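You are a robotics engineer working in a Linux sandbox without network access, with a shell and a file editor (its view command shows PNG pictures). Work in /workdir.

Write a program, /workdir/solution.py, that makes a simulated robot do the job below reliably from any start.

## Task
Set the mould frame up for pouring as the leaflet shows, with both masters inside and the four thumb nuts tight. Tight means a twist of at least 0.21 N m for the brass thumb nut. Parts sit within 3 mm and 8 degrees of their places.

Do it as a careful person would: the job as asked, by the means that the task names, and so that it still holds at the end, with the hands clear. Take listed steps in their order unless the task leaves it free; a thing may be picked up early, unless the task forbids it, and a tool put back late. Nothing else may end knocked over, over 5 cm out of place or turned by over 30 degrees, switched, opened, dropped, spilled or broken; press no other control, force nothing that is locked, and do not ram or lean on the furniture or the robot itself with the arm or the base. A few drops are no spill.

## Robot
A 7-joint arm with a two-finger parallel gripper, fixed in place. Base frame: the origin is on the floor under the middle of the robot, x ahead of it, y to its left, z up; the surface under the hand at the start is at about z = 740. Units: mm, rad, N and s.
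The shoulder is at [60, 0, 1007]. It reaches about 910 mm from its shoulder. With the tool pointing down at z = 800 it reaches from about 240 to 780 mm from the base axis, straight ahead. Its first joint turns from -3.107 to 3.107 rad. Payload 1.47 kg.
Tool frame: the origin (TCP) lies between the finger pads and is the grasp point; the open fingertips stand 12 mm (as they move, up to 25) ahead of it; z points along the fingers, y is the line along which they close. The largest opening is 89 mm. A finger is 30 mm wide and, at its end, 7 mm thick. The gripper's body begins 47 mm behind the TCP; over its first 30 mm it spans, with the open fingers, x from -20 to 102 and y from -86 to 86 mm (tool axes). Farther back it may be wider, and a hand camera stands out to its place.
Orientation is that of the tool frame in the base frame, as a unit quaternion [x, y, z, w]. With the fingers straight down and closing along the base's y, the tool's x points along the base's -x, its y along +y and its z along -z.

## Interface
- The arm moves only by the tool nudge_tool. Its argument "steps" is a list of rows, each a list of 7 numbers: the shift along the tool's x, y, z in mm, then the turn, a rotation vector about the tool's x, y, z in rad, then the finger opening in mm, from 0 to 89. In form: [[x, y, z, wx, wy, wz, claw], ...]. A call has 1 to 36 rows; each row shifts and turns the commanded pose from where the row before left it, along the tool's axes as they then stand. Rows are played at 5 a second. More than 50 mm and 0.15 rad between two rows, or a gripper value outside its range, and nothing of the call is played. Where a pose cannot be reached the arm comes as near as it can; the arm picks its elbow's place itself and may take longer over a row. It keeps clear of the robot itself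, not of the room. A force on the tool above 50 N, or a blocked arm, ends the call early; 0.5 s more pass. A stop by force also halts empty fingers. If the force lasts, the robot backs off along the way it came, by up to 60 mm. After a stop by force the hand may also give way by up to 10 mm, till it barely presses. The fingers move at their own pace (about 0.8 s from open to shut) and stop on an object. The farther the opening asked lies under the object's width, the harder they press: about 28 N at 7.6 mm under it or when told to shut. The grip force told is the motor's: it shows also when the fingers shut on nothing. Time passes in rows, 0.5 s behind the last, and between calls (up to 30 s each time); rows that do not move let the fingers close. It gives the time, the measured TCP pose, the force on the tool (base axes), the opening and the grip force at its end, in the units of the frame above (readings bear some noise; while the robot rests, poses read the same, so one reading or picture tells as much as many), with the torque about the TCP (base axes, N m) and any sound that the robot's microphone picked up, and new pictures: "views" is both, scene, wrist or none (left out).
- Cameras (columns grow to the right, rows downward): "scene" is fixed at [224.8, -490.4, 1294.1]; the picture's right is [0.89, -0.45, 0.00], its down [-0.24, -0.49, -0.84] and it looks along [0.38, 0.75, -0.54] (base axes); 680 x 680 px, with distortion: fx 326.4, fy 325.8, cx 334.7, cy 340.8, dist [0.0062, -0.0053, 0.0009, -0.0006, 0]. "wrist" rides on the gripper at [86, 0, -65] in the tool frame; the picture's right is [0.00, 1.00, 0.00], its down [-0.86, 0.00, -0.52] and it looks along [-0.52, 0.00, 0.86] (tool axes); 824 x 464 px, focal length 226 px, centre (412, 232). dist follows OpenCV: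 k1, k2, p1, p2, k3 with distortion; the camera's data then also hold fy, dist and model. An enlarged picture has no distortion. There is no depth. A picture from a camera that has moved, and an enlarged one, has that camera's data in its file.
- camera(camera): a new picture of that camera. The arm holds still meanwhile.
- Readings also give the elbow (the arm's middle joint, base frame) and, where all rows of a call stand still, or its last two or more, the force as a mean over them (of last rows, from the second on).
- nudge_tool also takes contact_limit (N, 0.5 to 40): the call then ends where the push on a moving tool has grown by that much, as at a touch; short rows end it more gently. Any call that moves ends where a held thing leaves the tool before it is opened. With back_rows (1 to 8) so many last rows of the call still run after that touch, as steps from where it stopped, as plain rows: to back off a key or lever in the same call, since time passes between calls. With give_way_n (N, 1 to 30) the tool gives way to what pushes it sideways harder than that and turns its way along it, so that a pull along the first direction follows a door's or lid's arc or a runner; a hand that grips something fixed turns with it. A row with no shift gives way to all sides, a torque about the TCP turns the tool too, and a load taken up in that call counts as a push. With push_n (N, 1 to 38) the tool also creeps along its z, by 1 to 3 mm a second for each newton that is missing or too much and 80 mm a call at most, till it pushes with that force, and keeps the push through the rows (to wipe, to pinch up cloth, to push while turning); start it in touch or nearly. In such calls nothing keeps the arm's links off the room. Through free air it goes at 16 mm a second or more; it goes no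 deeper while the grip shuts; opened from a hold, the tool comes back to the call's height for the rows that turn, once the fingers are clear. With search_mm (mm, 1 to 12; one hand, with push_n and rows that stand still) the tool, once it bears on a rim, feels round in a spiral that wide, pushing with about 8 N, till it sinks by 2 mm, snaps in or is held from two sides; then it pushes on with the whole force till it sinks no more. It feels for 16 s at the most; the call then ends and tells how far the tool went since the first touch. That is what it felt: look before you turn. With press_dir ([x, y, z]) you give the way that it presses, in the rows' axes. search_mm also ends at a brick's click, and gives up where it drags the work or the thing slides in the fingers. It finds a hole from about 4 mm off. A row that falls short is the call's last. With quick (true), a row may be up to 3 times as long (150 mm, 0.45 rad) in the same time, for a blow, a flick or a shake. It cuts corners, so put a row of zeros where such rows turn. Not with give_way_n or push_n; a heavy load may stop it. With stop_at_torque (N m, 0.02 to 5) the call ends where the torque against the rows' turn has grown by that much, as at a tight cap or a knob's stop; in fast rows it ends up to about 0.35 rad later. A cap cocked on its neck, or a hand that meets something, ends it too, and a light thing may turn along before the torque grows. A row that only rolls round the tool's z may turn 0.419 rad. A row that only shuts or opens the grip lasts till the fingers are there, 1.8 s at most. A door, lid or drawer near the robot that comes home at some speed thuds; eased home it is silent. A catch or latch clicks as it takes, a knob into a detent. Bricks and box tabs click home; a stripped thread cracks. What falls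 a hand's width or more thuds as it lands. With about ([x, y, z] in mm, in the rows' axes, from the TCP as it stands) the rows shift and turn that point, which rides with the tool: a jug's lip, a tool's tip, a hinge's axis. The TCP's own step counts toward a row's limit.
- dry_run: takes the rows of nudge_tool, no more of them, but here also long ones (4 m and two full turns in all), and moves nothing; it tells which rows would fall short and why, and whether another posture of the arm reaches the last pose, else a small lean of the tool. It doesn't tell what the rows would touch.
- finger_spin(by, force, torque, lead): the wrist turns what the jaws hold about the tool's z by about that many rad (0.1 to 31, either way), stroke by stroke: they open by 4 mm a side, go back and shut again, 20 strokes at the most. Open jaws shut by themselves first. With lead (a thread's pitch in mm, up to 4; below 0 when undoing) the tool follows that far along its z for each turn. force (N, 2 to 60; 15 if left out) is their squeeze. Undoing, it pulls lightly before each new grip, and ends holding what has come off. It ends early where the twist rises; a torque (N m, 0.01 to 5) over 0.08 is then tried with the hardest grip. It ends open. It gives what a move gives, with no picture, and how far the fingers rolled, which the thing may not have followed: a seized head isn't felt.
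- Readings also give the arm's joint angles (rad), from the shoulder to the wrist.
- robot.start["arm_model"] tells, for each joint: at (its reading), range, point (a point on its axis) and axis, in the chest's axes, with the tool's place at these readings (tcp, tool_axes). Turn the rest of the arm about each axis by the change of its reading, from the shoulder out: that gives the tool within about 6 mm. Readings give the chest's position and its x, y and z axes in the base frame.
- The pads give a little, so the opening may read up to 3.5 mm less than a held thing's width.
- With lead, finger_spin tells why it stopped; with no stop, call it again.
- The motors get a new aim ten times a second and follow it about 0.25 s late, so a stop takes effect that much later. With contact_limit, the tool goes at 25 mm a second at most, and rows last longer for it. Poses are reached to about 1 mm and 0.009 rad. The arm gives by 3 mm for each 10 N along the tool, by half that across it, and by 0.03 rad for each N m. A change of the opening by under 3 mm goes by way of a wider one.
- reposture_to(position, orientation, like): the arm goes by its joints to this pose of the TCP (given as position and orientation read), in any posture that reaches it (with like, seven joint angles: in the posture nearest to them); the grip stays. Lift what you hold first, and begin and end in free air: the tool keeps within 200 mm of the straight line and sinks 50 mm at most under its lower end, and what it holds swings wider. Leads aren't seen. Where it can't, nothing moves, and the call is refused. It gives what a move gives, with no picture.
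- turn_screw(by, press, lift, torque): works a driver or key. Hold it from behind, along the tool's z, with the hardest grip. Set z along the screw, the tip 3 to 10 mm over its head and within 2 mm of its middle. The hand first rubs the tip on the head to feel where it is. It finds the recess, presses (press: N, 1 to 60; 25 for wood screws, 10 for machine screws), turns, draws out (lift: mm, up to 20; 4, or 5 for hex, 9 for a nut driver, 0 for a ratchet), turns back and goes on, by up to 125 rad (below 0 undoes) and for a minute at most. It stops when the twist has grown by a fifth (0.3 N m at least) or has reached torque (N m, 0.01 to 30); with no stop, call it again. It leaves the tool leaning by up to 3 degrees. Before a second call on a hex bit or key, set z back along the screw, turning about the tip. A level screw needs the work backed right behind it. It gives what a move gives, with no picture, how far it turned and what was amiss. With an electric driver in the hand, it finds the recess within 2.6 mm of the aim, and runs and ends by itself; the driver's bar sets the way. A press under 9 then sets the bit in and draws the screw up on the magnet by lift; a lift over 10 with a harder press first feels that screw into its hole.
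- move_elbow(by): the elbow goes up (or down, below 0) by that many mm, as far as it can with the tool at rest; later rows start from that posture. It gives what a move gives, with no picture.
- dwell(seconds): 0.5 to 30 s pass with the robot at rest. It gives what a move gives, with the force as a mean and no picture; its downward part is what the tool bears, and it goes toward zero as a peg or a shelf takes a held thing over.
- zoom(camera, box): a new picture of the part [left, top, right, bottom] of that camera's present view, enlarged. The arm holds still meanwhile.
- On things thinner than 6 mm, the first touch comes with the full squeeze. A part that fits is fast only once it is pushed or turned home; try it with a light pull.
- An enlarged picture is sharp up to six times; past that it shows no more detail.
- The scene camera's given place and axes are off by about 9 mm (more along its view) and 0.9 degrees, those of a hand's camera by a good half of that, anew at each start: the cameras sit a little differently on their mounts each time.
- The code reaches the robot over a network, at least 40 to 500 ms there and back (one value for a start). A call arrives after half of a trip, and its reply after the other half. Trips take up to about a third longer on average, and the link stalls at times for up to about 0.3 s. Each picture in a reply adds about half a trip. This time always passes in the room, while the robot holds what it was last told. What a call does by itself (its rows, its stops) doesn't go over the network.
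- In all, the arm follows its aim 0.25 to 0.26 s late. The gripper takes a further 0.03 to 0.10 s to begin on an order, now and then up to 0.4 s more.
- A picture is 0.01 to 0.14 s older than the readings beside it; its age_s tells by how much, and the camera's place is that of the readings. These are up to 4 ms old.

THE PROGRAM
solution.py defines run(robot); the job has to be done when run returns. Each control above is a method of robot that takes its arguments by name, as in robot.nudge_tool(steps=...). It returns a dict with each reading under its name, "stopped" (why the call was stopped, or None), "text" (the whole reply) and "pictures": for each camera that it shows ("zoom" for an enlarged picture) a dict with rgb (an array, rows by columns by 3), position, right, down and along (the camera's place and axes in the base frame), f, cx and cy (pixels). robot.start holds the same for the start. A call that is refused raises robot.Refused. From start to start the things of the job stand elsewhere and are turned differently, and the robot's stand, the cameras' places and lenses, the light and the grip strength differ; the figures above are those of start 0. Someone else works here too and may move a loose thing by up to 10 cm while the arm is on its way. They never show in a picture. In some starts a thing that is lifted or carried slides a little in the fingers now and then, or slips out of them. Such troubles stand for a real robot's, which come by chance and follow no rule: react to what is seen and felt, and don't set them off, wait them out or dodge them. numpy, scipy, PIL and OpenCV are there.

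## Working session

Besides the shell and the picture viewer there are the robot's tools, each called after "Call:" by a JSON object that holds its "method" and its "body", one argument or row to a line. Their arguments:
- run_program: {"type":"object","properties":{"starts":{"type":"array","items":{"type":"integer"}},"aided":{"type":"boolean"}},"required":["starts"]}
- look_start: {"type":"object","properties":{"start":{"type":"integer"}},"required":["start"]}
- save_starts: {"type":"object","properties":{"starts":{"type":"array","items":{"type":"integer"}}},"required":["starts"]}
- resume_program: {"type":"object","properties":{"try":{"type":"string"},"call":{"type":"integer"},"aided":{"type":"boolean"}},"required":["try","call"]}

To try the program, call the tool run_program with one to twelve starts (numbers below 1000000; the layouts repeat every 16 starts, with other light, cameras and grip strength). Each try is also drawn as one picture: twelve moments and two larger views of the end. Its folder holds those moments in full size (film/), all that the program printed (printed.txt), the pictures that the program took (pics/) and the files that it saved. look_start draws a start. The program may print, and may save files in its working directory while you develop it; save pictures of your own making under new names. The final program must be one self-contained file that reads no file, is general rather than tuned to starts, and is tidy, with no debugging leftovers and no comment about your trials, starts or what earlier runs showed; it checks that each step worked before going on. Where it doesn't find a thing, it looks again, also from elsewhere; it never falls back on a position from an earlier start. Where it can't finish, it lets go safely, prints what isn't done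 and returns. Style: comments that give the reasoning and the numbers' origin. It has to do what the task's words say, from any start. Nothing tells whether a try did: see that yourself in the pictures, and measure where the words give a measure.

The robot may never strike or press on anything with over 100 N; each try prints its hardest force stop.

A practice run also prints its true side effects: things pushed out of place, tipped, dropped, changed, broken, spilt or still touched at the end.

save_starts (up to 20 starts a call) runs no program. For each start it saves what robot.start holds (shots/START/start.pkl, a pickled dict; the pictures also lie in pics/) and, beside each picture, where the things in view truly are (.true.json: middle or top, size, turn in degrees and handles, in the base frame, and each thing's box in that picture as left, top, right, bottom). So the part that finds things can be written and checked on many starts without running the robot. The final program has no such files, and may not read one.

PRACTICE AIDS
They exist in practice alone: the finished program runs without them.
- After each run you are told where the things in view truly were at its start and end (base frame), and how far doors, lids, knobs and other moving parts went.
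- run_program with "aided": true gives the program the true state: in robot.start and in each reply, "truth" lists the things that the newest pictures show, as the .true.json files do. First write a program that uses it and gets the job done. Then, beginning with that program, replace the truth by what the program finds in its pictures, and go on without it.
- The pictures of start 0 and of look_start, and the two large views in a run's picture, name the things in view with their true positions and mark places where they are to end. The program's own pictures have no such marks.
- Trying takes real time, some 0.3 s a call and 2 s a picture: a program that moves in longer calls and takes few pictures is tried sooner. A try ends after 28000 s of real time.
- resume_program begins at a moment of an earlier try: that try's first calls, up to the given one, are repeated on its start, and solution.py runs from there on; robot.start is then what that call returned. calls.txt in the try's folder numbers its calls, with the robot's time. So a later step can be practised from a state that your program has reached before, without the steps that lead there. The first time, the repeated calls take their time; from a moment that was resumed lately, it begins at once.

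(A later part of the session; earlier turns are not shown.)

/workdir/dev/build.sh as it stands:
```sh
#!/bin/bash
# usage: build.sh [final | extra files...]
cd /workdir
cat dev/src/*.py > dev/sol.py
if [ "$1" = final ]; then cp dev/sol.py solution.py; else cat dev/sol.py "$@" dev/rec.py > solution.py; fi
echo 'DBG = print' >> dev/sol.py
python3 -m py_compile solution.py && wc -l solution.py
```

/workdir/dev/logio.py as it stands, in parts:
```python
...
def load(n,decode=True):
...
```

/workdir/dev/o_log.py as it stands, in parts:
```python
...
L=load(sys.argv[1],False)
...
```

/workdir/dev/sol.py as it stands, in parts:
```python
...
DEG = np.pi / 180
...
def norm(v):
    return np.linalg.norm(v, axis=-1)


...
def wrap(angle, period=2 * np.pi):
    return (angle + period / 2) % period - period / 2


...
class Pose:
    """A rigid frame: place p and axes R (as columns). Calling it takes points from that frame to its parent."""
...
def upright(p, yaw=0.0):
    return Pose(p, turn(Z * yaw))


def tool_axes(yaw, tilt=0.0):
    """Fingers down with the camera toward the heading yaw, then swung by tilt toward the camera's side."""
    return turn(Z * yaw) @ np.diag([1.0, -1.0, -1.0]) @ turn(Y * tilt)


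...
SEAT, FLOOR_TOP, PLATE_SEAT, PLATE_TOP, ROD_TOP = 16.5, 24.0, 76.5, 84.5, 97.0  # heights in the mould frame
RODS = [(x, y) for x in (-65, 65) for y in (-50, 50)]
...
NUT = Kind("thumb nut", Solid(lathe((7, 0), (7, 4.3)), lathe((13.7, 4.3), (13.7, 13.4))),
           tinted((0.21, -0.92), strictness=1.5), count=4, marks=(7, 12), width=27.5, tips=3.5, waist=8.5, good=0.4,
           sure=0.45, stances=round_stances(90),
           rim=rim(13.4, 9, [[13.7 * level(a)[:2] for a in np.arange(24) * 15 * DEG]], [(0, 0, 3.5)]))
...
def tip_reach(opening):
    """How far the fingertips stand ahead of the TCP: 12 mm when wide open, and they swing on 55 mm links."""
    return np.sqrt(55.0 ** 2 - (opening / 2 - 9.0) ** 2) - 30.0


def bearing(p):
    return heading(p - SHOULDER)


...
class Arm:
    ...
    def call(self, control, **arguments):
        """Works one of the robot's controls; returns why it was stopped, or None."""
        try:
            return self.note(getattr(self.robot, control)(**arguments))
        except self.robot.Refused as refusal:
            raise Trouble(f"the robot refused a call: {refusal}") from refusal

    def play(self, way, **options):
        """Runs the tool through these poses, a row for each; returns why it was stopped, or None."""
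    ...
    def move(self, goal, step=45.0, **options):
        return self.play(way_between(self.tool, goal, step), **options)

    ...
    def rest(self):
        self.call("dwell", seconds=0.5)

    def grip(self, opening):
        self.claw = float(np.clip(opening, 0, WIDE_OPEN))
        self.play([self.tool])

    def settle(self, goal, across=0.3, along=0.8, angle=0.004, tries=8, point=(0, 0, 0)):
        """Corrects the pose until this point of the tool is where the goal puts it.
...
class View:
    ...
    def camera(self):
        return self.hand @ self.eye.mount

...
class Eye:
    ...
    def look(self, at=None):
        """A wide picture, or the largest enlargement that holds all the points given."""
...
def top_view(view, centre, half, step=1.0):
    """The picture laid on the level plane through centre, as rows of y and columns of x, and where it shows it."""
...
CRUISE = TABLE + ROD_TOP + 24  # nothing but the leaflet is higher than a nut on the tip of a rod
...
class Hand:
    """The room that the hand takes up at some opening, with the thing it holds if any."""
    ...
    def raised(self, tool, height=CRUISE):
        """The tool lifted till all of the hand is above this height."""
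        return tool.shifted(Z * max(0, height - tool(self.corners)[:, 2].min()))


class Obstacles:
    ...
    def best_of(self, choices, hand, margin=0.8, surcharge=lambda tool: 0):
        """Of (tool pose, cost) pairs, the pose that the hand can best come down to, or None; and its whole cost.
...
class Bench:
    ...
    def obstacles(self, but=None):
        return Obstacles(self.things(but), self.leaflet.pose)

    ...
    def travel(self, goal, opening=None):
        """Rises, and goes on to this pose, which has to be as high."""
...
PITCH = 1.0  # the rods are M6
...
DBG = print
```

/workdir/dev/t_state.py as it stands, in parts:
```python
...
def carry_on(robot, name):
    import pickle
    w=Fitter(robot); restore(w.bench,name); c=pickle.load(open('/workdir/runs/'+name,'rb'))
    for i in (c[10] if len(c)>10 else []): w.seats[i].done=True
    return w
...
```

```bash
cd /workdir; cat runs/047*/out.txt | sed 's/np.float64//g; s/[()]//g' ; cat dev/o_log.py; grep -E "spun|eased" runs/045_start48/out.txt | cut -c1-200; cd dev; python3 - <<'EOF'
import pickle
f=open('/workdir/runs/047_start48/log.pkl','rb'); L=[]
try:
    while True: L.append(pickle.load(f))
except EOFError: pass
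for i,(n,kw,r) in enumerate(L):
    if 10<i<46 or 54<i<72: print(i,n,r['position'],r['force'],r['torque'],r['grip_width'],r['grasp_force'])
f=open('/workdir/runs/045_start48/log.pkl','rb')
k=0
try:
    while True:
        n,kw,r=pickle.load(f)
        if n=='finger_spin' and r['stopped'] and 'torque' in r['stopped']:
            print(kw, [l for l in r['text'].split('\n') if not l.startswith(('chest','elbow','joint','orient'))])
except EOFError: pass
EOF
```

```text
  28 NUT 0 0.05 [0.015, 0.1, 0.042, 0.07, 0.058, -0.01, 0.077, 0.02, 0.097, -0.05, 0.125, 0.02, 0.141, -0.04, 0.16, -0.09, 0.185, -0.11, 0.197, 0.11, 0.22, 0.13, 0.238, 0.21, 0.259, 0.09, 0.277, 0.14]
  43 NUT 3 -0.03 [0.017, 0.05, 0.036, 0.06, 0.048, 0.07, 0.069, 0.21, 0.088, 0.19, 0.106, 0.26, 0.127, 0.3]
  71 NUT 1 0.07 [0.015, 0.19, 0.036, 0.18, 0.057, 0.16, 0.078, 0.18, 0.098, 0.11, 0.119, 0.15, 0.137, 0.1, 0.16, 0.14, 0.178, 0.14, 0.2, 0.06, 0.222, 0.1, 0.236, 0.04, 0.261, 0.07, 0.281, 0.04]
  99 NUT 2 0.09 [0.018, 0.25, 0.037, 0.19, 0.058, 0.16, 0.081, 0.17, 0.098, 0.12, 0.116, 0.19, 0.143, 0.14, 0.159, 0.12, 0.181, 0.06, 0.198, 0.1, 0.22, 0.09, 0.245, 0.07, 0.259, 0.06, 0.285, 0.01]
import sys; from logio import *
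L=load(sys.argv[1],False)
for i in range(int(sys.argv[2]),min(len(L),int(sys.argv[3])+1)):
    n,kw,r=L[i]
    if 'position' in r: print(i,n[:6],len(kw.get('steps',[])),{k:v for k,v in kw.items() if k not in('steps','press_dir','seconds')},r['t'],r['position'],r.get('mean force',r['force']),r['torque'],r['grip_width'],r['grasp_force'],(r['stopped'] or '')[:60],[l for l in r['text'].split('\n') if 'sound' in l or 'hear' in l] or '')
    else: print(i,n)
 519    eased [-0.5 -0.8  5.8] [-0.5 -1.4  1.9]
 520    eased [-0.5 -0.8  5.8] [-0.7 -0.4  4. ] 4
 521    spun 19.5 7 [-0.4 -1.7  3. ] [ 0.4 -0.   0.4  2.4  0.   0.7  2.6] None
 524    spun 37.7 8 [-1.1 -0.9 -1.3] [0.4 0.  0.4 2.4 0.  0.7 1.4] the twist at the wrist rose to the torque asked for
 550    eased [-0.7 -1.   6.1] [-0.9 -0.8  1.6]
 551    eased [-0.7 -1.   6.1] [-0.1 -1.   3.3] 4
 552    spun 19.2 7 [ 0.  -0.4  3.6] [ 0.6  0.3 -0.2  2.   0.1  0.9  2.8] None
 555    spun 38.5 9 [-0.2 -0.6  0.1] [ 0.6  0.3 -0.1  2.   0.   0.8  2.5] None
 558    spun 39.2 2 [ 0.1 -0.6  0.2] [ 0.3  0.3  0.2  2.  -0.1  0.8  0.1] the twist at the wrist rose to the torque asked for
 598    eased [-0.6 -0.   6.9] [-0.4 -0.1  2.5]
 599    eased [-0.6 -0.   6.9] [-0.4  0.5  3.3] 4
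 600    spun 19.7 7 [-0.8 -0.   4.4] [ 0.8  0.3 -0.   2.   0.   0.8  2.7] None
 603    spun 38.0 8 [-0.9  0.5  0.2] [ 0.6  0.3  0.2  2.  -0.1  0.8  1.1] the twist at the wrist rose to the torque asked for
 628    eased [-0.8 -0.7  5.7] [-0.8 -0.6  1.4]
 629    eased [-0.9 -0.8  5.7] [-0.6 -1.   3.4] 2
 630    spun 18.9 7 [-1.   0.1  1.9] [ 0.2  0.   0.2  2.4 -0.   0.7  2.6] None
 633    spun 37.9 7 [-1.6 -0.6 -0.1] [ 0.2  0.   0.2  2.4 -0.   0.7  2.6] None
 636    spun 38.2 2 [-1.3 -0.1  0.1] [ 0.2  0.   0.3  2.4 -0.   0.7 -0.2] the twist at the wrist rose to the torque asked for
11 nudge_tool [355.6, 296.7, 853.9] [-1.4, 1.5, -0.1] [0.0, 0.04, 0.02] 28.0 25.1
12 dwell [355.6, 296.7, 853.9] [-1.8, 2.1, 0.5] [-0.02, -0.05, 0.05] 28.0 25.2
13 nudge_tool [355.8, 296.8, 853.9] [-2.5, 0.7, 0.3] [0.01, 0.01, 0.15] 28.0 24.5
14 nudge_tool [356.1, 296.8, 853.6] [-2.5, 1.9, 0.3] [-0.02, 0.04, 0.12] 28.0 24.9
15 nudge_tool [356.2, 296.9, 853.7] [-1.1, 0.8, 0.1] [0.0, 0.05, 0.04] 27.6 25.0
16 nudge_tool [356.1, 296.7, 853.7] [1.0, 3.4, -0.5] [0.04, -0.02, 0.07] 27.6 24.8
17 nudge_tool [355.9, 296.5, 853.6] [-0.7, 0.1, 0.3] [0.08, 0.04, 0.0] 27.6 24.7
18 nudge_tool [355.8, 296.5, 853.6] [-1.3, -0.2, 0.4] [0.01, 0.03, 0.07] 27.6 24.5
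19 nudge_tool [356.1, 296.6, 853.6] [-2.4, 0.7, 0.0] [0.02, 0.07, 0.01] 27.6 24.8
20 nudge_tool [356.3, 296.7, 853.6] [-2.5, 1.2, 1.8] [0.0, 0.01, -0.04] 27.3 24.9
21 nudge_tool [356.2, 296.6, 853.7] [0.6, 1.0, -1.0] [0.12, 0.08, -0.06] 27.3 24.9
22 nudge_tool [356.1, 296.5, 853.7] [1.6, -0.4, -3.4] [0.0, -0.02, 0.16] 27.3 25.1
23 nudge_tool [356.4, 296.6, 853.8] [-2.1, -0.4, -1.0] [0.06, 0.1, 0.18] 26.8 25.2
24 nudge_tool [356.3, 296.5, 853.8] [0.1, 2.7, 0.2] [0.0, -0.02, 0.26] 27.3 24.4
25 nudge_tool [356.3, 296.4, 853.8] [-1.3, -0.3, 1.4] [-0.03, 0.07, 0.14] 27.3 25.1
26 nudge_tool [356.5, 296.6, 853.7] [-0.3, -1.0, 1.9] [0.11, 0.1, 0.19] 27.3 24.9
27 nudge_tool [356.3, 296.7, 852.8] [0.3, 0.5, -0.6] [0.03, -0.01, -0.01] 37.8 0.1
28 nudge_tool [357.1, 296.0, 885.0] [0.0, -0.5, 0.3] [0.0, -0.01, 0.01] 37.8 0.1
29 nudge_tool [512.8, 254.6, 904.8] [0.1, 1.0, -0.6] [0.01, -0.02, 0.01] 37.8 0.1
30 nudge_tool [515.3, 252.1, 854.4] [0.4, -0.3, 0.5] [0.0, -0.01, 0.02] 37.8 0.0
31 nudge_tool [514.5, 253.3, 853.8] [-1.3, 0.1, 0.5] [0.0, 0.0, 0.02] 37.8 0.0
32 nudge_tool [514.2, 253.3, 852.7] [0.6, -1.0, -0.5] [-0.01, 0.01, -0.02] 37.8 0.0
33 nudge_tool [514.2, 253.5, 852.9] [-0.7, 0.4, -0.1] [0.04, 0.0, -0.11] 27.7 24.9
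34 dwell [514.2, 253.5, 852.9] [-0.6, 1.7, 0.5] [0.06, 0.09, -0.03] 27.7 25.0
35 nudge_tool [514.1, 253.4, 852.9] [-0.2, 0.5, -0.2] [0.02, 0.04, 0.02] 27.7 25.3
36 nudge_tool [514.1, 253.4, 852.9] [0.0, 0.3, -0.7] [0.02, 0.06, 0.03] 26.9 25.1
37 nudge_tool [514.0, 253.3, 852.9] [1.5, 1.2, 0.6] [0.04, -0.02, 0.04] 26.9 25.1
38 nudge_tool [513.8, 253.2, 852.9] [-0.1, 0.0, 0.4] [0.02, -0.04, 0.18] 26.9 25.3
39 nudge_tool [513.8, 253.2, 852.9] [-0.1, 0.4, 0.0] [0.05, 0.03, 0.16] 26.9 25.2
40 nudge_tool [513.8, 253.2, 852.9] [-0.2, -0.1, 0.3] [0.05, -0.01, 0.23] 27.3 25.2
41 nudge_tool [513.9, 253.2, 852.9] [0.5, -1.1, 1.0] [-0.05, -0.06, 0.27] 27.3 25.2
42 nudge_tool [513.8, 253.2, 852.9] [-0.1, -0.6, 0.4] [0.01, 0.01, -0.02] 37.6 0.0
43 nudge_tool [515.0, 252.2, 883.6] [0.3, 0.1, -0.6] [-0.02, 0.01, 0.0] 37.6 0.0
44 nudge_tool [436.3, 358.4, 905.7] [-0.6, 0.7, -0.2] [0.0, 0.04, 0.0] 37.6 0.1
45 nudge_tool [433.1, 355.1, 853.8] [-0.3, 0.2, 0.7] [0.03, -0.01, -0.02] 37.3 0.0
55 dwell [434.3, 356.4, 852.4] [0.3, 0.1, -0.5] [0.04, -0.13, 0.07] 27.5 24.5
56 nudge_tool [434.3, 356.4, 852.3] [-0.4, -2.1, 0.9] [-0.02, 0.02, 0.26] 27.5 24.6
57 nudge_tool [434.3, 356.4, 852.2] [-0.5, -2.5, -0.3] [0.02, -0.01, 0.25] 27.5 25.1
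58 nudge_tool [434.3, 356.5, 852.0] [-0.1, -2.4, 0.7] [-0.02, -0.03, 0.23] 27.5 24.6
59 nudge_tool [434.2, 356.6, 851.7] [-0.1, -1.4, 2.6] [-0.02, -0.08, 0.25] 27.5 24.4
60 nudge_tool [434.2, 356.6, 851.6] [0.7, -1.3, 0.0] [-0.03, -0.04, 0.18] 27.5 24.7
61 nudge_tool [434.2, 356.6, 851.5] [-0.3, -0.6, 1.1] [-0.01, -0.01, 0.22] 28.0 25.0
62 nudge_tool [434.3, 356.6, 851.4] [-2.5, -0.3, -0.1] [-0.06, 0.1, 0.17] 28.0 25.3
63 nudge_tool [434.3, 356.4, 851.3] [-0.8, 0.1, 1.0] [-0.07, 0.07, 0.21] 28.0 24.6
64 nudge_tool [434.3, 356.4, 851.2] [-0.1, -0.5, -0.2] [-0.03, 0.09, 0.21] 28.0 24.2
65 nudge_tool [434.4, 356.4, 851.2] [-0.6, -2.7, 0.0] [0.01, 0.0, 0.13] 28.0 24.8
66 nudge_tool [434.2, 356.7, 851.2] [-1.1, -1.1, 1.2] [-0.01, 0.02, 0.17] 28.0 25.6
67 nudge_tool [434.2, 356.7, 851.2] [1.0, 0.6, 0.6] [0.01, -0.01, 0.11] 28.0 25.3
68 nudge_tool [434.2, 356.7, 851.2] [2.2, 1.4, 0.8] [0.05, 0.02, 0.14] 27.3 25.0
69 nudge_tool [434.2, 356.8, 851.3] [0.6, -0.1, 0.0] [0.07, -0.05, 0.11] 27.3 25.1
70 nudge_tool [434.4, 356.9, 851.8] [-0.4, 0.1, 0.4] [-0.01, -0.02, 0.01] 37.2 0.1
71 nudge_tool [433.3, 357.3, 885.9] [-0.2, -0.2, 0.0] [-0.03, 0.02, 0.02] 37.2 0.1
{'by': 31, 'lead': 1.0, 'torque': 0.3} ['t: 814.7', 'position: [354.7, 296.1, 851.5]', 'force: [0.0, -0.3, 0.2]', 'mean force: [0.03, 0.04, 0.13]', 'torque: [-0.02, -0.01, 0.03]', 'grip_width: 41.5', 'grasp_force: 0.1', 'fingers rolled: 18.169', 'strokes: 8', 'stopped: the twist at the wrist rose to the torque asked for']
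{'by': 31, 'lead': 1.0, 'torque': 0.3} ['t: 1019.9', 'position: [514.3, 252.8, 854.2]', 'force: [0.2, -0.5, 0.6]', 'mean force: [-0.17, 0.03, -0.23]', 'torque: [0.03, -0.01, 0.04]', 'grip_width: 41.7', 'grasp_force: 0.0', 'fingers rolled: 0.663', 'strokes: 2', 'stopped: the twist at the wrist rose to the torque asked for']
{'by': 31, 'lead': 1.0, 'torque': 0.3} ['t: 1215.3', 'position: [434.4, 356.1, 853.3]', 'force: [0.4, -0.8, -0.7]', 'mean force: [0.1, 0.03, 0.0]', 'torque: [0.0, 0.03, 0.01]', 'grip_width: 41.7', 'grasp_force: 0.0', 'fingers rolled: 18.326', 'strokes: 8', 'stopped: the twist at the wrist rose to the torque asked for']
{'by': 31, 'lead': 1.0, 'torque': 0.3} ['t: 1397.3', 'position: [433.5, 192.6, 852.7]', 'force: [0.3, -0.3, -0.2]', 'mean force: [0.16, 0.05, -0.01]', 'torque: [-0.01, -0.01, 0.0]', 'grip_width: 42.5', 'grasp_force: 0.0', 'fingers rolled: 0.367', 'strokes: 2', 'stopped: the twist at the wrist rose to the torque asked for']
```

```bash
cd /workdir; cat > dev/t_tmp.py <<'EOF'

def true_nut(robot, p, full=False):
    r = robot.camera(camera='wrist'); T = r['truth']
    T = T if isinstance(T, list) else [t for v in T.values() for t in v]
    n = min((t for t in T if 'nut' in t['name']), key=lambda t: norm(np.array(t.get('middle', t.get('top')))[:2] - p[:2]))
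    b = [t for t in T if 'frame base' in t['name']]
    if full: DBG(n)
    k = [k for k in n if 'turn' in k][0]
    return n[k], b and b[0][k]
def run(robot):
    w = carry_on(robot, '045_start48/state684.pkl'); arm, bench = w.arm, w.bench
    for i, way in ((0, 1), (3, -1), (1, 1), (2, -1)):
        p = bench.base.pose((*RODS[i], PLATE_TOP + NUT.tips + tip_reach(NUT.width)))
        nut = min((t for t in bench.fitted if t.kind is NUT), key=lambda t: norm(t.middle - p))
        tool, _ = bench.obstacles(nut).best_of([(Pose(p, tool_axes(bearing(p) + y)), 0) for y in np.arange(-1.5, 1.6, 0.2)], Hand(NUT.width + 10))
        bench.travel(Hand(NUT.width + 10).raised(tool, CRUISE + 20), NUT.width + 10)
        arm.move(tool, 5, contact_limit=4); arm.settle(tool)
        DBG('NUT', i, way, true_nut(robot, p, True))
        arm.grip(0); arm.rest(); y0 = arm.tool.yaw
        for k in range(10):
            arm.play([arm.tool @ upright((0, 0, 0), way * (0.02 if k < 4 else 0.08))])
            tq = [arm.reply['torque'][2]]
            for _ in range(3): arm.rest(); tq.append(arm.reply['torque'][2])
            DBG('  ', round(float(wrap(arm.tool.yaw - y0)) / DEG, 1), tq, true_nut(robot, p))
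        arm.grip(NUT.width + 10)
EOF
dev/build.sh dev/t_state.py dev/t_tmp.py
```

```text
2480 solution.py
```

Call:
{"method": "resume_program", "body": {
  "try": "045_start48",
  "call": 684,
  "aided": true
}}

```text
start 48: the program ran to its end; ended at 1475 s after 13 calls; force stops 0; side effects: none; picture: runs/048_start48/film.png
truly, at the start (base frame, mm): mould frame base middle [435.0, 274.0, 788.0], turned -53.0 degrees; toadstool master middle [262.0, 209.0, 762.0], turned -45.0 degrees; acorn master middle [318.0, 188.0, 762.0], turned 17.0 degrees; blue register key middle [219.0, 302.0, 751.0], turned -161.0 degrees; blue register key middle [789.0, 85.0, 751.0], turned 173.0 degrees; blue register key middle [384.0, 116.0, 751.0], turned -151.0 degrees; blue register key middle [675.0, 112.0, 751.0], turned -26.0 degrees; slotted corner post middle [299.0, 251.0, 770.0], turned 47.0 degrees; slotted corner post middle [180.0, 354.0, 770.0], turned 156.0 degrees; slotted corner post middle [234.0, 508.0, 770.0], turned 26.0 degrees; slotted corner post middle [364.0, 160.0, 770.0], turned 47.0 degrees; short acrylic wall middle [516.0, 116.0, 778.0], turned -49.0 degrees; short acrylic wall middle [543.0, 140.0, 778.0], turned -49.0 degrees; long acrylic wall middle [571.0, 165.0, 778.0], turned -49.0 degrees; long acrylic wall middle [599.0, 189.0, 778.0], turned -49.0 degrees; teal top plate middle [300.0, 409.0, 758.0], turned -45.0 degrees
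truly, at the end (base frame, mm): mould frame base middle [434.0, 274.0, 788.0], turned -53.0 degrees; toadstool master middle [420.0, 293.0, 779.0], turned 3.0 degrees; acorn master middle [449.0, 255.0, 779.0], turned 84.0 degrees; blue register key middle [386.0, 289.0, 768.0], turned 107.0 degrees; blue register key middle [482.0, 260.0, 768.0], turned 121.0 degrees; blue register key middle [434.0, 324.0, 768.0], turned -154.0 degrees; blue register key middle [435.0, 225.0, 768.0], turned 93.0 degrees; slotted corner post middle [435.0, 357.0, 787.0], turned 131.0 degrees; slotted corner post middle [434.0, 192.0, 787.0], turned 132.0 degrees; slotted corner post middle [514.0, 253.0, 787.0], turned -144.0 degrees; slotted corner post middle [355.0, 295.0, 787.0], turned 35.0 degrees; short acrylic wall middle [395.0, 326.0, 787.0], turned 37.0 degrees; short acrylic wall middle [474.0, 223.0, 787.0], turned 37.0 degrees; long acrylic wall middle [394.0, 243.0, 787.0], turned -53.0 degrees; long acrylic wall middle [475.0, 305.0, 787.0], turned -53.0 degrees; teal top plate middle [435.0, 274.0, 821.0], turned -53.0 degrees
 t in T if 'nut' in t['name']), key=lambda t: norm(np.array(t.get('middle', t.get('top')))[:2] - p[:2]))
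ValueError: min() iterable argument is empty

0 troubles
```

```bash
cd /workdir; cat $(ls -d runs/048*)/out.txt | cut -c1-300
```

```text
Traceback (most recent call last):
  File "solution.py", line 2478, in run
    try: _R.append(_Rec(robot)); _run(_R[0])
                                 ~~~~^^^^^^^
  File "solution.py", line 2425, in run
    DBG('NUT', i, way, true_nut(robot, p, True))
                       ~~~~~~~~^^^^^^^^^^^^^^^^
  File "solution.py", line 2412, in true_nut
    n = min((t for t in T if 'nut' in t['name']), key=lambda t: norm(np.array(t.get('middle', t.get('top')))[:2] - p[:2]))
ValueError: min() iterable argument is empty
```

```bash
cd /workdir; cat > dev/t_tmp.py <<'EOF'

def run(robot):
    w = carry_on(robot, '045_start48/state684.pkl'); arm, bench = w.arm, w.bench
    for i, way in ((0, 1), (3, -1), (1, 1), (2, -1)):
        p = bench.base.pose((*RODS[i], PLATE_TOP + NUT.tips + tip_reach(NUT.width)))
        nut = min((t for t in bench.fitted if t.kind is NUT), key=lambda t: norm(t.middle - p))
        tool, _ = bench.obstacles(nut).best_of([(Pose(p, tool_axes(bearing(p) + y)), 0) for y in np.arange(-1.5, 1.6, 0.2)], Hand(NUT.width + 10))
        bench.travel(Hand(NUT.width + 10).raised(tool, CRUISE + 20), NUT.width + 10)
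        arm.move(tool, 5, contact_limit=4); arm.settle(tool)
        def snap(k):
            v = bench.eye.look(nut.surroundings); im, _ = top_view(v, nut.pose(Z * 13.4), 22, 0.15)
            cv2.imwrite(f'nut{i}_{k}.png', np.clip(im, 0, 255).astype(np.uint8)[::-1, :, ::-1])
        arm.grip(0); arm.rest(); y0 = arm.tool.yaw; snap(0)
        DBG('NUT', i, way)
        for k in range(9):
            arm.play([arm.tool @ upright((0, 0, 0), way * (0.02 if k < 4 else 0.06))])
            tq = [arm.reply['torque'][2]]
            for _ in range(3): arm.rest(); tq.append(arm.reply['torque'][2])
            DBG('  ', round(float(wrap(arm.tool.yaw - y0)) / DEG, 1), tq); snap(k + 1)
        arm.grip(NUT.width + 10)
EOF
dev/build.sh dev/t_state.py dev/t_tmp.py
```

```text
2475 solution.py
```

Call:
{"method": "resume_program", "body": {
  "try": "045_start48",
  "call": 684
}}

```text
start 48: the program ran to its end; ended at 1736 s after 278 calls; force stops 0; side effects: none; picture: runs/049_start48/film.png
truly, at the start (base frame, mm): mould frame base middle [435.0, 274.0, 788.0], turned -53.0 degrees; toadstool master middle [262.0, 209.0, 762.0], turned -45.0 degrees; acorn master middle [318.0, 188.0, 762.0], turned 17.0 degrees; blue register key middle [219.0, 302.0, 751.0], turned -161.0 degrees; blue register key middle [789.0, 85.0, 751.0], turned 173.0 degrees; blue register key middle [384.0, 116.0, 751.0], turned -151.0 degrees; blue register key middle [675.0, 112.0, 751.0], turned -26.0 degrees; slotted corner post middle [299.0, 251.0, 770.0], turned 47.0 degrees; slotted corner post middle [180.0, 354.0, 770.0], turned 156.0 degrees; slotted corner post middle [234.0, 508.0, 770.0], turned 26.0 degrees; slotted corner post middle [364.0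, 160.0, 770.0], turned 47.0 degrees; short acrylic wall middle [516.0, 116.0, 778.0], turned -49.0 degrees; short acrylic wall middle [543.0, 140.0, 778.0], turned -49.0 degrees; long acrylic wall middle [571.0, 165.0, 778.0], turned -49.0 degrees; long acrylic wall middle [599.0, 189.0, 778.0], turned -49.0 degrees; teal top plate middle [300.0, 409.0, 758.0], turned -45.0 degrees
truly, at the end (base frame, mm): mould frame base middle [434.0, 274.0, 788.0], turned -53.0 degrees; acorn master middle [449.0, 255.0, 779.0], turned 84.0 degrees; blue register key middle [482.0, 260.0, 768.0], turned 121.0 degrees; blue register key middle [435.0, 324.0, 768.0], turned -154.0 degrees; blue register key middle [435.0, 225.0, 768.0], turned 93.0 degrees; slotted corner post middle [435.0, 357.0, 787.0], turned 131.0 degrees; slotted corner post middle [434.0, 192.0, 787.0], turned 131.0 degrees; slotted corner post middle [514.0, 253.0, 787.0], turned -144.0 degrees; slotted corner post middle [355.0, 295.0, 787.0], turned 35.0 degrees; short acrylic wall middle [395.0, 326.0, 787.0], turned 37.0 degrees; short acrylic wall middle [474.0, 223.0, 787.0], turned 37.0 degrees; long acrylic wall middle [394.0, 243.0, 787.0], turned -53.0 degrees; teal top plate middle [435.0, 274.0, 821.0], turned -53.0 degrees; orange pouring cone middle [435.0, 275.0, 830.0], turned -33.0 degrees; brass thumb nut middle [513.0, 253.0, 832.0], turned -101.0 degrees; brass thumb nut middle [355.0, 296.0, 832.0], turned -18.0 degrees
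0 troubles
```

```bash
cd /workdir; d=$(ls -d runs/049*); cat $d/out.txt | cut -c1-300; python3 - <<EOF
import cv2,numpy as np
cv2.imwrite('/tmp/m.png',np.vstack([np.hstack([cv2.imread(f'$d/nut{i}_{k}.png') for k in (0,4,6,7,9)]) for i in (0,3,1,2)]))
EOF
```

```text
  13 NUT 0 1
  17    -1.1 [0.08, 0.14, 0.03, -0.01]
  23    -2.3 [0.1, 0.05, 0.01, -0.02]
  29    -3.4 [0.12, 0.0, 0.05, -0.08]
  35    -4.7 [0.08, 0.02, -0.01, 0.07]
  41    -8.0 [-0.02, 0.0, -0.05, -0.08]
  47    -11.5 [0.15, 0.09, 0.05, 0.05]
  53    -14.8 [0.23, 0.1, 0.0, 0.16]
  59    -18.2 [0.31, 0.16, 0.11, 0.03]
  65    -21.8 [0.3, 0.21, 0.09, 0.1]
  83 NUT 3 -1
  87    1.0 [-0.24, -0.17, -0.11, -0.1]
  93    2.2 [-0.29, -0.17, -0.11, 0.05]
  99    3.5 [-0.1, -0.1, -0.1, -0.08]
 105    4.3 [-0.17, -0.13, -0.05, -0.03]
 111    8.0 [-0.21, -0.11, 0.06, -0.11]
 117    11.5 [-0.18, -0.06, -0.12, -0.08]
 123    15.0 [-0.14, -0.05, 0.01, -0.02]
 129    18.2 [-0.11, -0.07, -0.07, 0.0]
 135    21.7 [-0.11, 0.0, 0.05, -0.04]
 153 NUT 1 1
 157    -1.0 [0.21, 0.09, 0.1, 0.15]
 163    -2.3 [0.23, 0.15, 0.07, 0.09]
 169    -3.4 [0.24, 0.14, 0.13, 0.1]
 175    -4.4 [0.27, 0.1, 0.07, 0.11]
 181    -7.7 [0.18, 0.15, 0.05, 0.04]
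 187    -11.6 [0.17, 0.08, 0.04, -0.01]
 193    -14.9 [0.09, 0.03, -0.03, -0.05]
 199    -18.5 [0.1, 0.05, 0.06, -0.06]
 205    -22.3 [0.07, -0.09, 0.03, -0.1]
 223 NUT 2 -1
 227    1.0 [0.01, 0.08, 0.12, 0.09]
 233    2.1 [-0.11, -0.08, -0.03, -0.09]
 239    3.2 [-0.12, -0.13, -0.02, 0.0]
 245    4.1 [-0.15, -0.12, -0.12, -0.02]
 251    7.8 [-0.29, -0.09, -0.06, -0.01]
 257    11.1 [-0.26, -0.07, -0.07, -0.05]
 263    14.5 [-0.16, -0.07, -0.07, -0.06]
 269    17.8 [-0.15, -0.04, -0.05, -0.04]
 275    21.3 [-0.14, -0.06, -0.04, 0.0]
```

View /tmp/m.png

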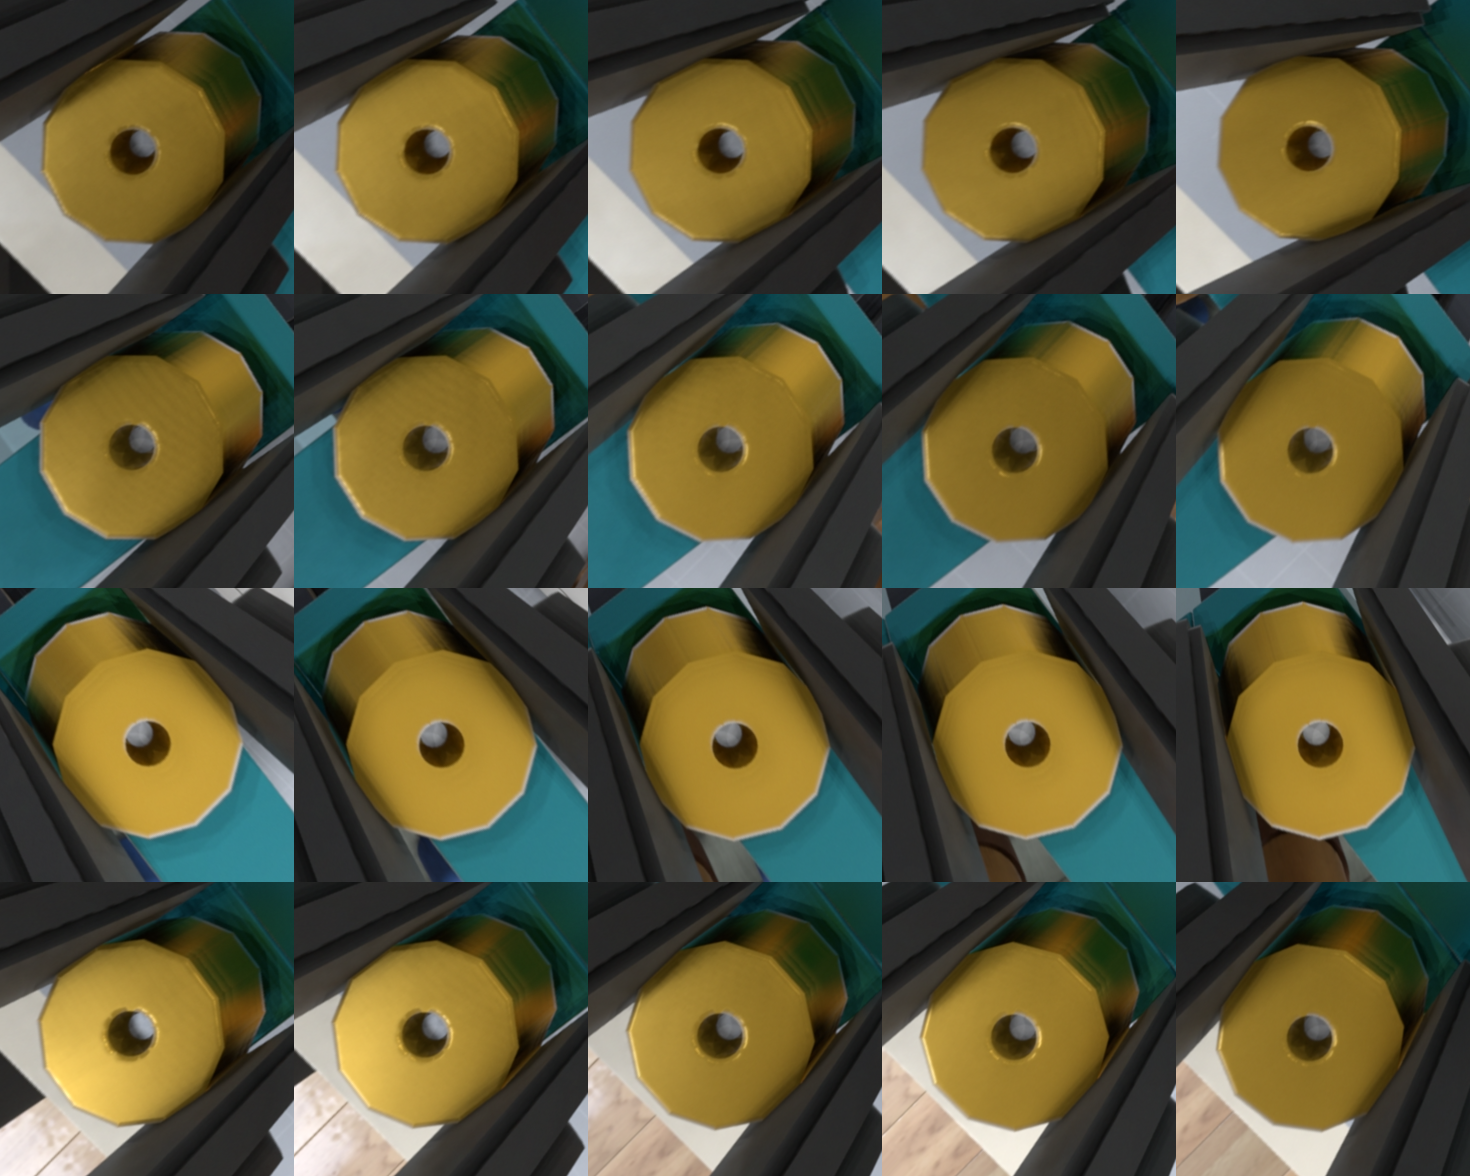

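```bash
cd /workdir; cat > dev/o_nut.py <<'EOF'
import cv2,numpy as np,sys,glob
from scipy.optimize import minimize
from scipy.ndimage import map_coordinates as mc
def ang(f):
    im=cv2.GaussianBlur(cv2.imread(f).astype(float),(0,0),1.0)
    def score(v):
        cx,cy,r,a=v; s=0
        k=np.arange(12)[:,None]*np.pi/6+np.radians(a); t=np.linspace(-.25,.25,21)[None]
        nx,ny=np.cos(k)+0*t,np.sin(k)+0*t
        x,y=cx+r*(nx-t*ny),cy-r*(ny+t*nx)
        d=np.sqrt(sum((mc(im[...,c],[y+1.5*ny,x-1.5*nx],order=1)-mc(im[...,c],[y-1.5*ny,x+1.5*nx],order=1))**2 for c in range(3)))
        return -np.mean(d/(d+40))
    g=cv2.cvtColor(cv2.imread(f),cv2.COLOR_BGR2GRAY)
    c=cv2.HoughCircles(g[100:195,100:195],cv2.HOUGH_GRADIENT,1,100,param1=60,param2=8,minRadius=20,maxRadius=25)[0,0]
    best=min((minimize(score,[c[0]+100,c[1]+100,r,a],method='Powell') for a in range(0,30,6) for r in (90,92)),key=lambda m:m.fun)
    return best.x[3]%30
d=glob.glob('/workdir/runs/%s*'%sys.argv[1])[0]
for i in (0,3,1,2):
    fs=sorted(glob.glob(f'{d}/nut{i}_*.png'),key=lambda s:int(s.split('_')[-1][:-4]))
    a=np.array([ang(f) for f in fs]); print(i,np.round(np.unwrap(a,period=30)-a[0],1))
EOF
OMP_NUM_THREADS=1 timeout 500 python3 dev/o_nut.py 049
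```

```text
0 [ 0.   0.9  0.7  0.2  0.4  0.7  0.  -0.4 -1.2 -1.4]
3 [0.  0.4 0.7 2.  2.7 3.9 3.4 3.5 4.  4.4]
1 [ 0.  -0.2 -0.6 -0.9 -1.1 -1.5 -1.1 -1.  -1.3 -1.6]
2 [ 0.   1.2  1.3  1.5  1.8  3.5  5.5  8.8 12.5 15.7]
```

```bash
cd /workdir; cat > dev/t_tmp.py <<'EOF'

def run(robot):
    w = carry_on(robot, '045_start48/state684.pkl'); arm, bench = w.arm, w.bench
    for i, slow in ((0, 1), (3, 0), (1, 0), (2, 0)):
        p = bench.base.pose((*RODS[i], PLATE_TOP + NUT.tips + tip_reach(NUT.width)))
        nut = min((t for t in bench.fitted if t.kind is NUT), key=lambda t: norm(t.middle - p))
        tool = Pose(p, tool_axes(bearing(p) + 0.9))
        bench.travel(Hand(NUT.width + 10).raised(tool, CRUISE + 20), NUT.width + 10)
        arm.move(tool, 5, contact_limit=4); arm.settle(tool)
        n = [0]
        def snap():
            v = bench.eye.look(nut.surroundings); im, _ = top_view(v, nut.pose(Z * 13.4), 22, 0.15)
            cv2.imwrite(f'nut{i}_{n[0]}.png', np.clip(im, 0, 255).astype(np.uint8)[::-1, :, ::-1]); n[0] += 1
        DBG('NUT', i)
        arm.grip(0); y0 = arm.tool.yaw; snap()
        if slow:
            for by in [-0.1] * 10 + [0.1] * 16:
                arm.play([arm.tool @ upright((0, 0, 0), by)])
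                DBG('  ', round(float(wrap(arm.tool.yaw - y0)) / DEG, 1), arm.reply['torque'][2]); snap()
        else:
            arm.play([arm.tool @ upright((0, 0, 0), -0.1 * k) for k in range(1, 10)])
            arm.grip(NUT.width + 10)
            for k in range(4):
                arm.move(tool); arm.settle(tool, 0.6)
                why = arm.call("finger_spin", by=6, lead=PITCH, torque=0.3); arm.claw = arm.width
                DBG('  spun', arm.reply['fingers rolled'], arm.reply['strokes'], arm.reply['t'], why)
                arm.move(tool); snap()
        arm.grip(NUT.width + 10)
EOF
sed -i 's/state684/state640/' dev/t_tmp.py; dev/build.sh dev/t_state.py dev/t_tmp.py; for r in 037 045; do grep -h spun runs/${r}_*/out.txt | awk '{print ($NF=="for"? "S":"-") $3}' | tr '\n' ' '; done
```

```text
2483 solution.py
-19.7 S37.9 -19.0 S37.8 -19.9 S37.8 -19.0 -38.0 S39.2 -19.7 S38.2 -19.0 S37.4 -18.9 -37.9 S38.1 -19.0 -38.0 S38.4 -19.7 -38.9 S39.1 -19.7 S38.1 -20.4 S38.2 -19.0 -38.0 S38.2 -19.0 -38.0 S38.2 -19.2 -38.5 S42.1 -19.0 -38.2 S38.6 -18.9 -37.9 -45.3 S49.4 -20.2 S38.3 -18.9 -37.9 S38.2 -19.5 S38.1 -19.7 S37.9 -20.2 S38.0 -19.5 S38.1 -20.1 S38.0 -19.0 -38.2 S38.3 -20.4 S39.3 -18.9 -38.0 -52.0 S55.6 -19.7 -38.9 -56.7 -69.8 S69.8 -19.0 -38.0 S50.3 -19.5 S37.7 -19.2 -38.5 S39.2 -19.7 S38.0 -18.9 -37.9 S38.2 -19.5 S37.7 -19.0 -38.2 S38.2 -19.7 S38.1 -18.9 -37.9 S38.5 -20.6 S37.9 -19.0 -37.4 S37.7 -19.7 S37.9 -19.7 S37.8 -19.5 S37.7 -19.7 -38.9 S38.9 -19.5 S37.9 -20.3 S38.1 -20.6 S38.2 -19.0 -38.0 S38.4 -19.7 S37.9 -19.0 S37.9 -19.9 S37.8 -19.4 S37.9 -20.1 -38.9 S39.3 -19.0 S37.4 -19.9 S37.9 -19.2 S37.4 -19.7 S37.9 -19.0 -38.0 S38.2 -19.5 S38.2 -19.7 -39.0 S39.1 -19.7 S38.1 -19.5 S37.7 -19.7 S38.2 -19.0 -38.2 S42.2 -19.9 -39.1 -44.7 S53.5 -19.0 -38.0 -52.7 S57.4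 -19.7 S37.8 -18.9 S38.0 -18.9 -37.9 S38.1 -19.0 -38.0 S38.2 -19.7 S37.9 -19.9 S37.9 -20.4 S38.2 -19.0 -38.0 S38.2 -19.7 S37.9 -19.0 S37.4 -19.0 -38.2 S38.6 -18.9 -37.9 S38.4 
```

Call:
{"method": "resume_program", "body": {
  "try": "045_start48",
  "call": 640
}}

```text
start 48: the program ran to its end; ended at 1853 s after 271 calls; force stops 0; side effects: none; picture: runs/050_start48/film.png
truly, at the start (base frame, mm): mould frame base middle [435.0, 274.0, 788.0], turned -53.0 degrees; toadstool master middle [262.0, 209.0, 762.0], turned -45.0 degrees; acorn master middle [318.0, 188.0, 762.0], turned 17.0 degrees; blue register key middle [219.0, 302.0, 751.0], turned -161.0 degrees; blue register key middle [789.0, 85.0, 751.0], turned 173.0 degrees; blue register key middle [384.0, 116.0, 751.0], turned -151.0 degrees; blue register key middle [675.0, 112.0, 751.0], turned -26.0 degrees; slotted corner post middle [299.0, 251.0, 770.0], turned 47.0 degrees; slotted corner post middle [180.0, 354.0, 770.0], turned 156.0 degrees; slotted corner post middle [234.0, 508.0, 770.0], turned 26.0 degrees; slotted corner post middle [364.0, 160.0, 770.0], turned 47.0 degrees; short acrylic wall middle [516.0, 116.0, 778.0], turned -49.0 degrees; short acrylic wall middle [543.0, 140.0, 778.0], turned -49.0 degrees; long acrylic wall middle [571.0, 165.0, 778.0], turned -49.0 degrees; long acrylic wall middle [599.0, 189.0, 778.0], turned -49.0 degrees; teal top plate middle [300.0, 409.0, 758.0], turned -45.0 degrees
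truly, at the end (base frame, mm): mould frame base middle [434.0, 277.0, 788.0], turned -54.0 degrees; toadstool master middle [421.0, 295.0, 779.0], turned 2.0 degrees; acorn master middle [449.0, 257.0, 779.0], turned 83.0 degrees; blue register key middle [386.0, 292.0, 768.0], turned 106.0 degrees; blue register key middle [482.0, 262.0, 768.0], turned 121.0 degrees; blue register key middle [434.0, 227.0, 768.0], turned 92.0 degrees; slotted corner post middle [432.0, 194.0, 787.0], turned 131.0 degrees; slotted corner post middle [513.0, 254.0, 787.0], turned -145.0 degrees; slotted corner post middle [355.0, 299.0, 787.0], turned 34.0 degrees; short acrylic wall middle [396.0, 329.0, 787.0], turned 36.0 degrees; short acrylic wall middle [473.0, 225.0, 787.0], turned 36.0 degrees; long acrylic wall middle [394.0, 246.0, 787.0], turned -54.0 degrees; long acrylic wall middle [476.0, 306.0, 787.0], turned -54.0 degrees; teal top plate middle [435.0, 277.0, 821.0], turned -54.0 degrees; orange pouring cone middle [298.0, 573.0, 765.0], turned 74.0 degrees; brass thumb nut middle [513.0, 254.0, 832.0], turned -107.0 degrees
0 troubles
```

```bash
cd /workdir; d=$(ls -d runs/050*); cat $d/out.txt | cut -c5-60 | tr '\n' ';' | sed 's/  */ /g'; echo; OMP_NUM_THREADS=1 timeout 500 python3 dev/o_nut.py 050
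```

```text
 NUT 0; 5.0 -0.16; 11.0 -0.07; 16.8 0.02; 22.2 -0.22; 28.2 -0.2; 33.8 -0.2; 39.4 -0.09; 45.5 -0.04; 51.1 -0.01; 57.0 -0.01; 51.7 0.06; 45.9 0.02; 40.3 0.06; 34.4 0.16; 29.1 0.2; 23.4 0.16; 17.7 0.31; 11.6 0.16; 5.9 0.27; 0.2 0.17; -5.7 0.04; -11.3 0.12; -16.8 0.32; -22.7 0.21; -28.7 0.15; -34.0 0.13; NUT 3; spun 0.716 2 1518.3 the twist at the wrist rose to th; spun 0.367 2 1533.6 the twist at the wrist rose to th; spun 6.004 3 1565.6 None; spun 0.367 2 1585.1 the twist at the wrist rose to th; NUT 1; spun 0.716 2 1625.7 the twist at the wrist rose to th; spun 0.297 2 1648.5 the twist at the wrist rose to th; spun 1.326 4 1682.9 the twist at the wrist rose to th; spun 2.478 4 1722.6 the twist at the wrist rose to th; NUT 2; spun 0.646 2 1769.3 the twist at the wrist rose to th; spun 0.035 2 1791.9 the twist at the wrist rose to th; spun 0.017 2 1814.3 the twist at the wrist rose to th; spun 1.047 4 1847.7 the twist at the wrist rose to th;
0 [ 0.   0.6  0.4  0.8 -0.4  5.4 11.4 16.8 22.8 28.7 34.4 29.3 23.3 17.5
 12.2  8.5  3.2 -0.  -2.4 -3.3 -3.  -2.9 -2.8 -3.5 -4.3 -4.7 -4.4]
3 [ 0.   1.3  0.4 -1.3 -1.5]
1 [ 0.   3.   2.8  1.1 -0.3]
2 [ 0.  -0.9 -1.5 -1.6 -3.4]
```

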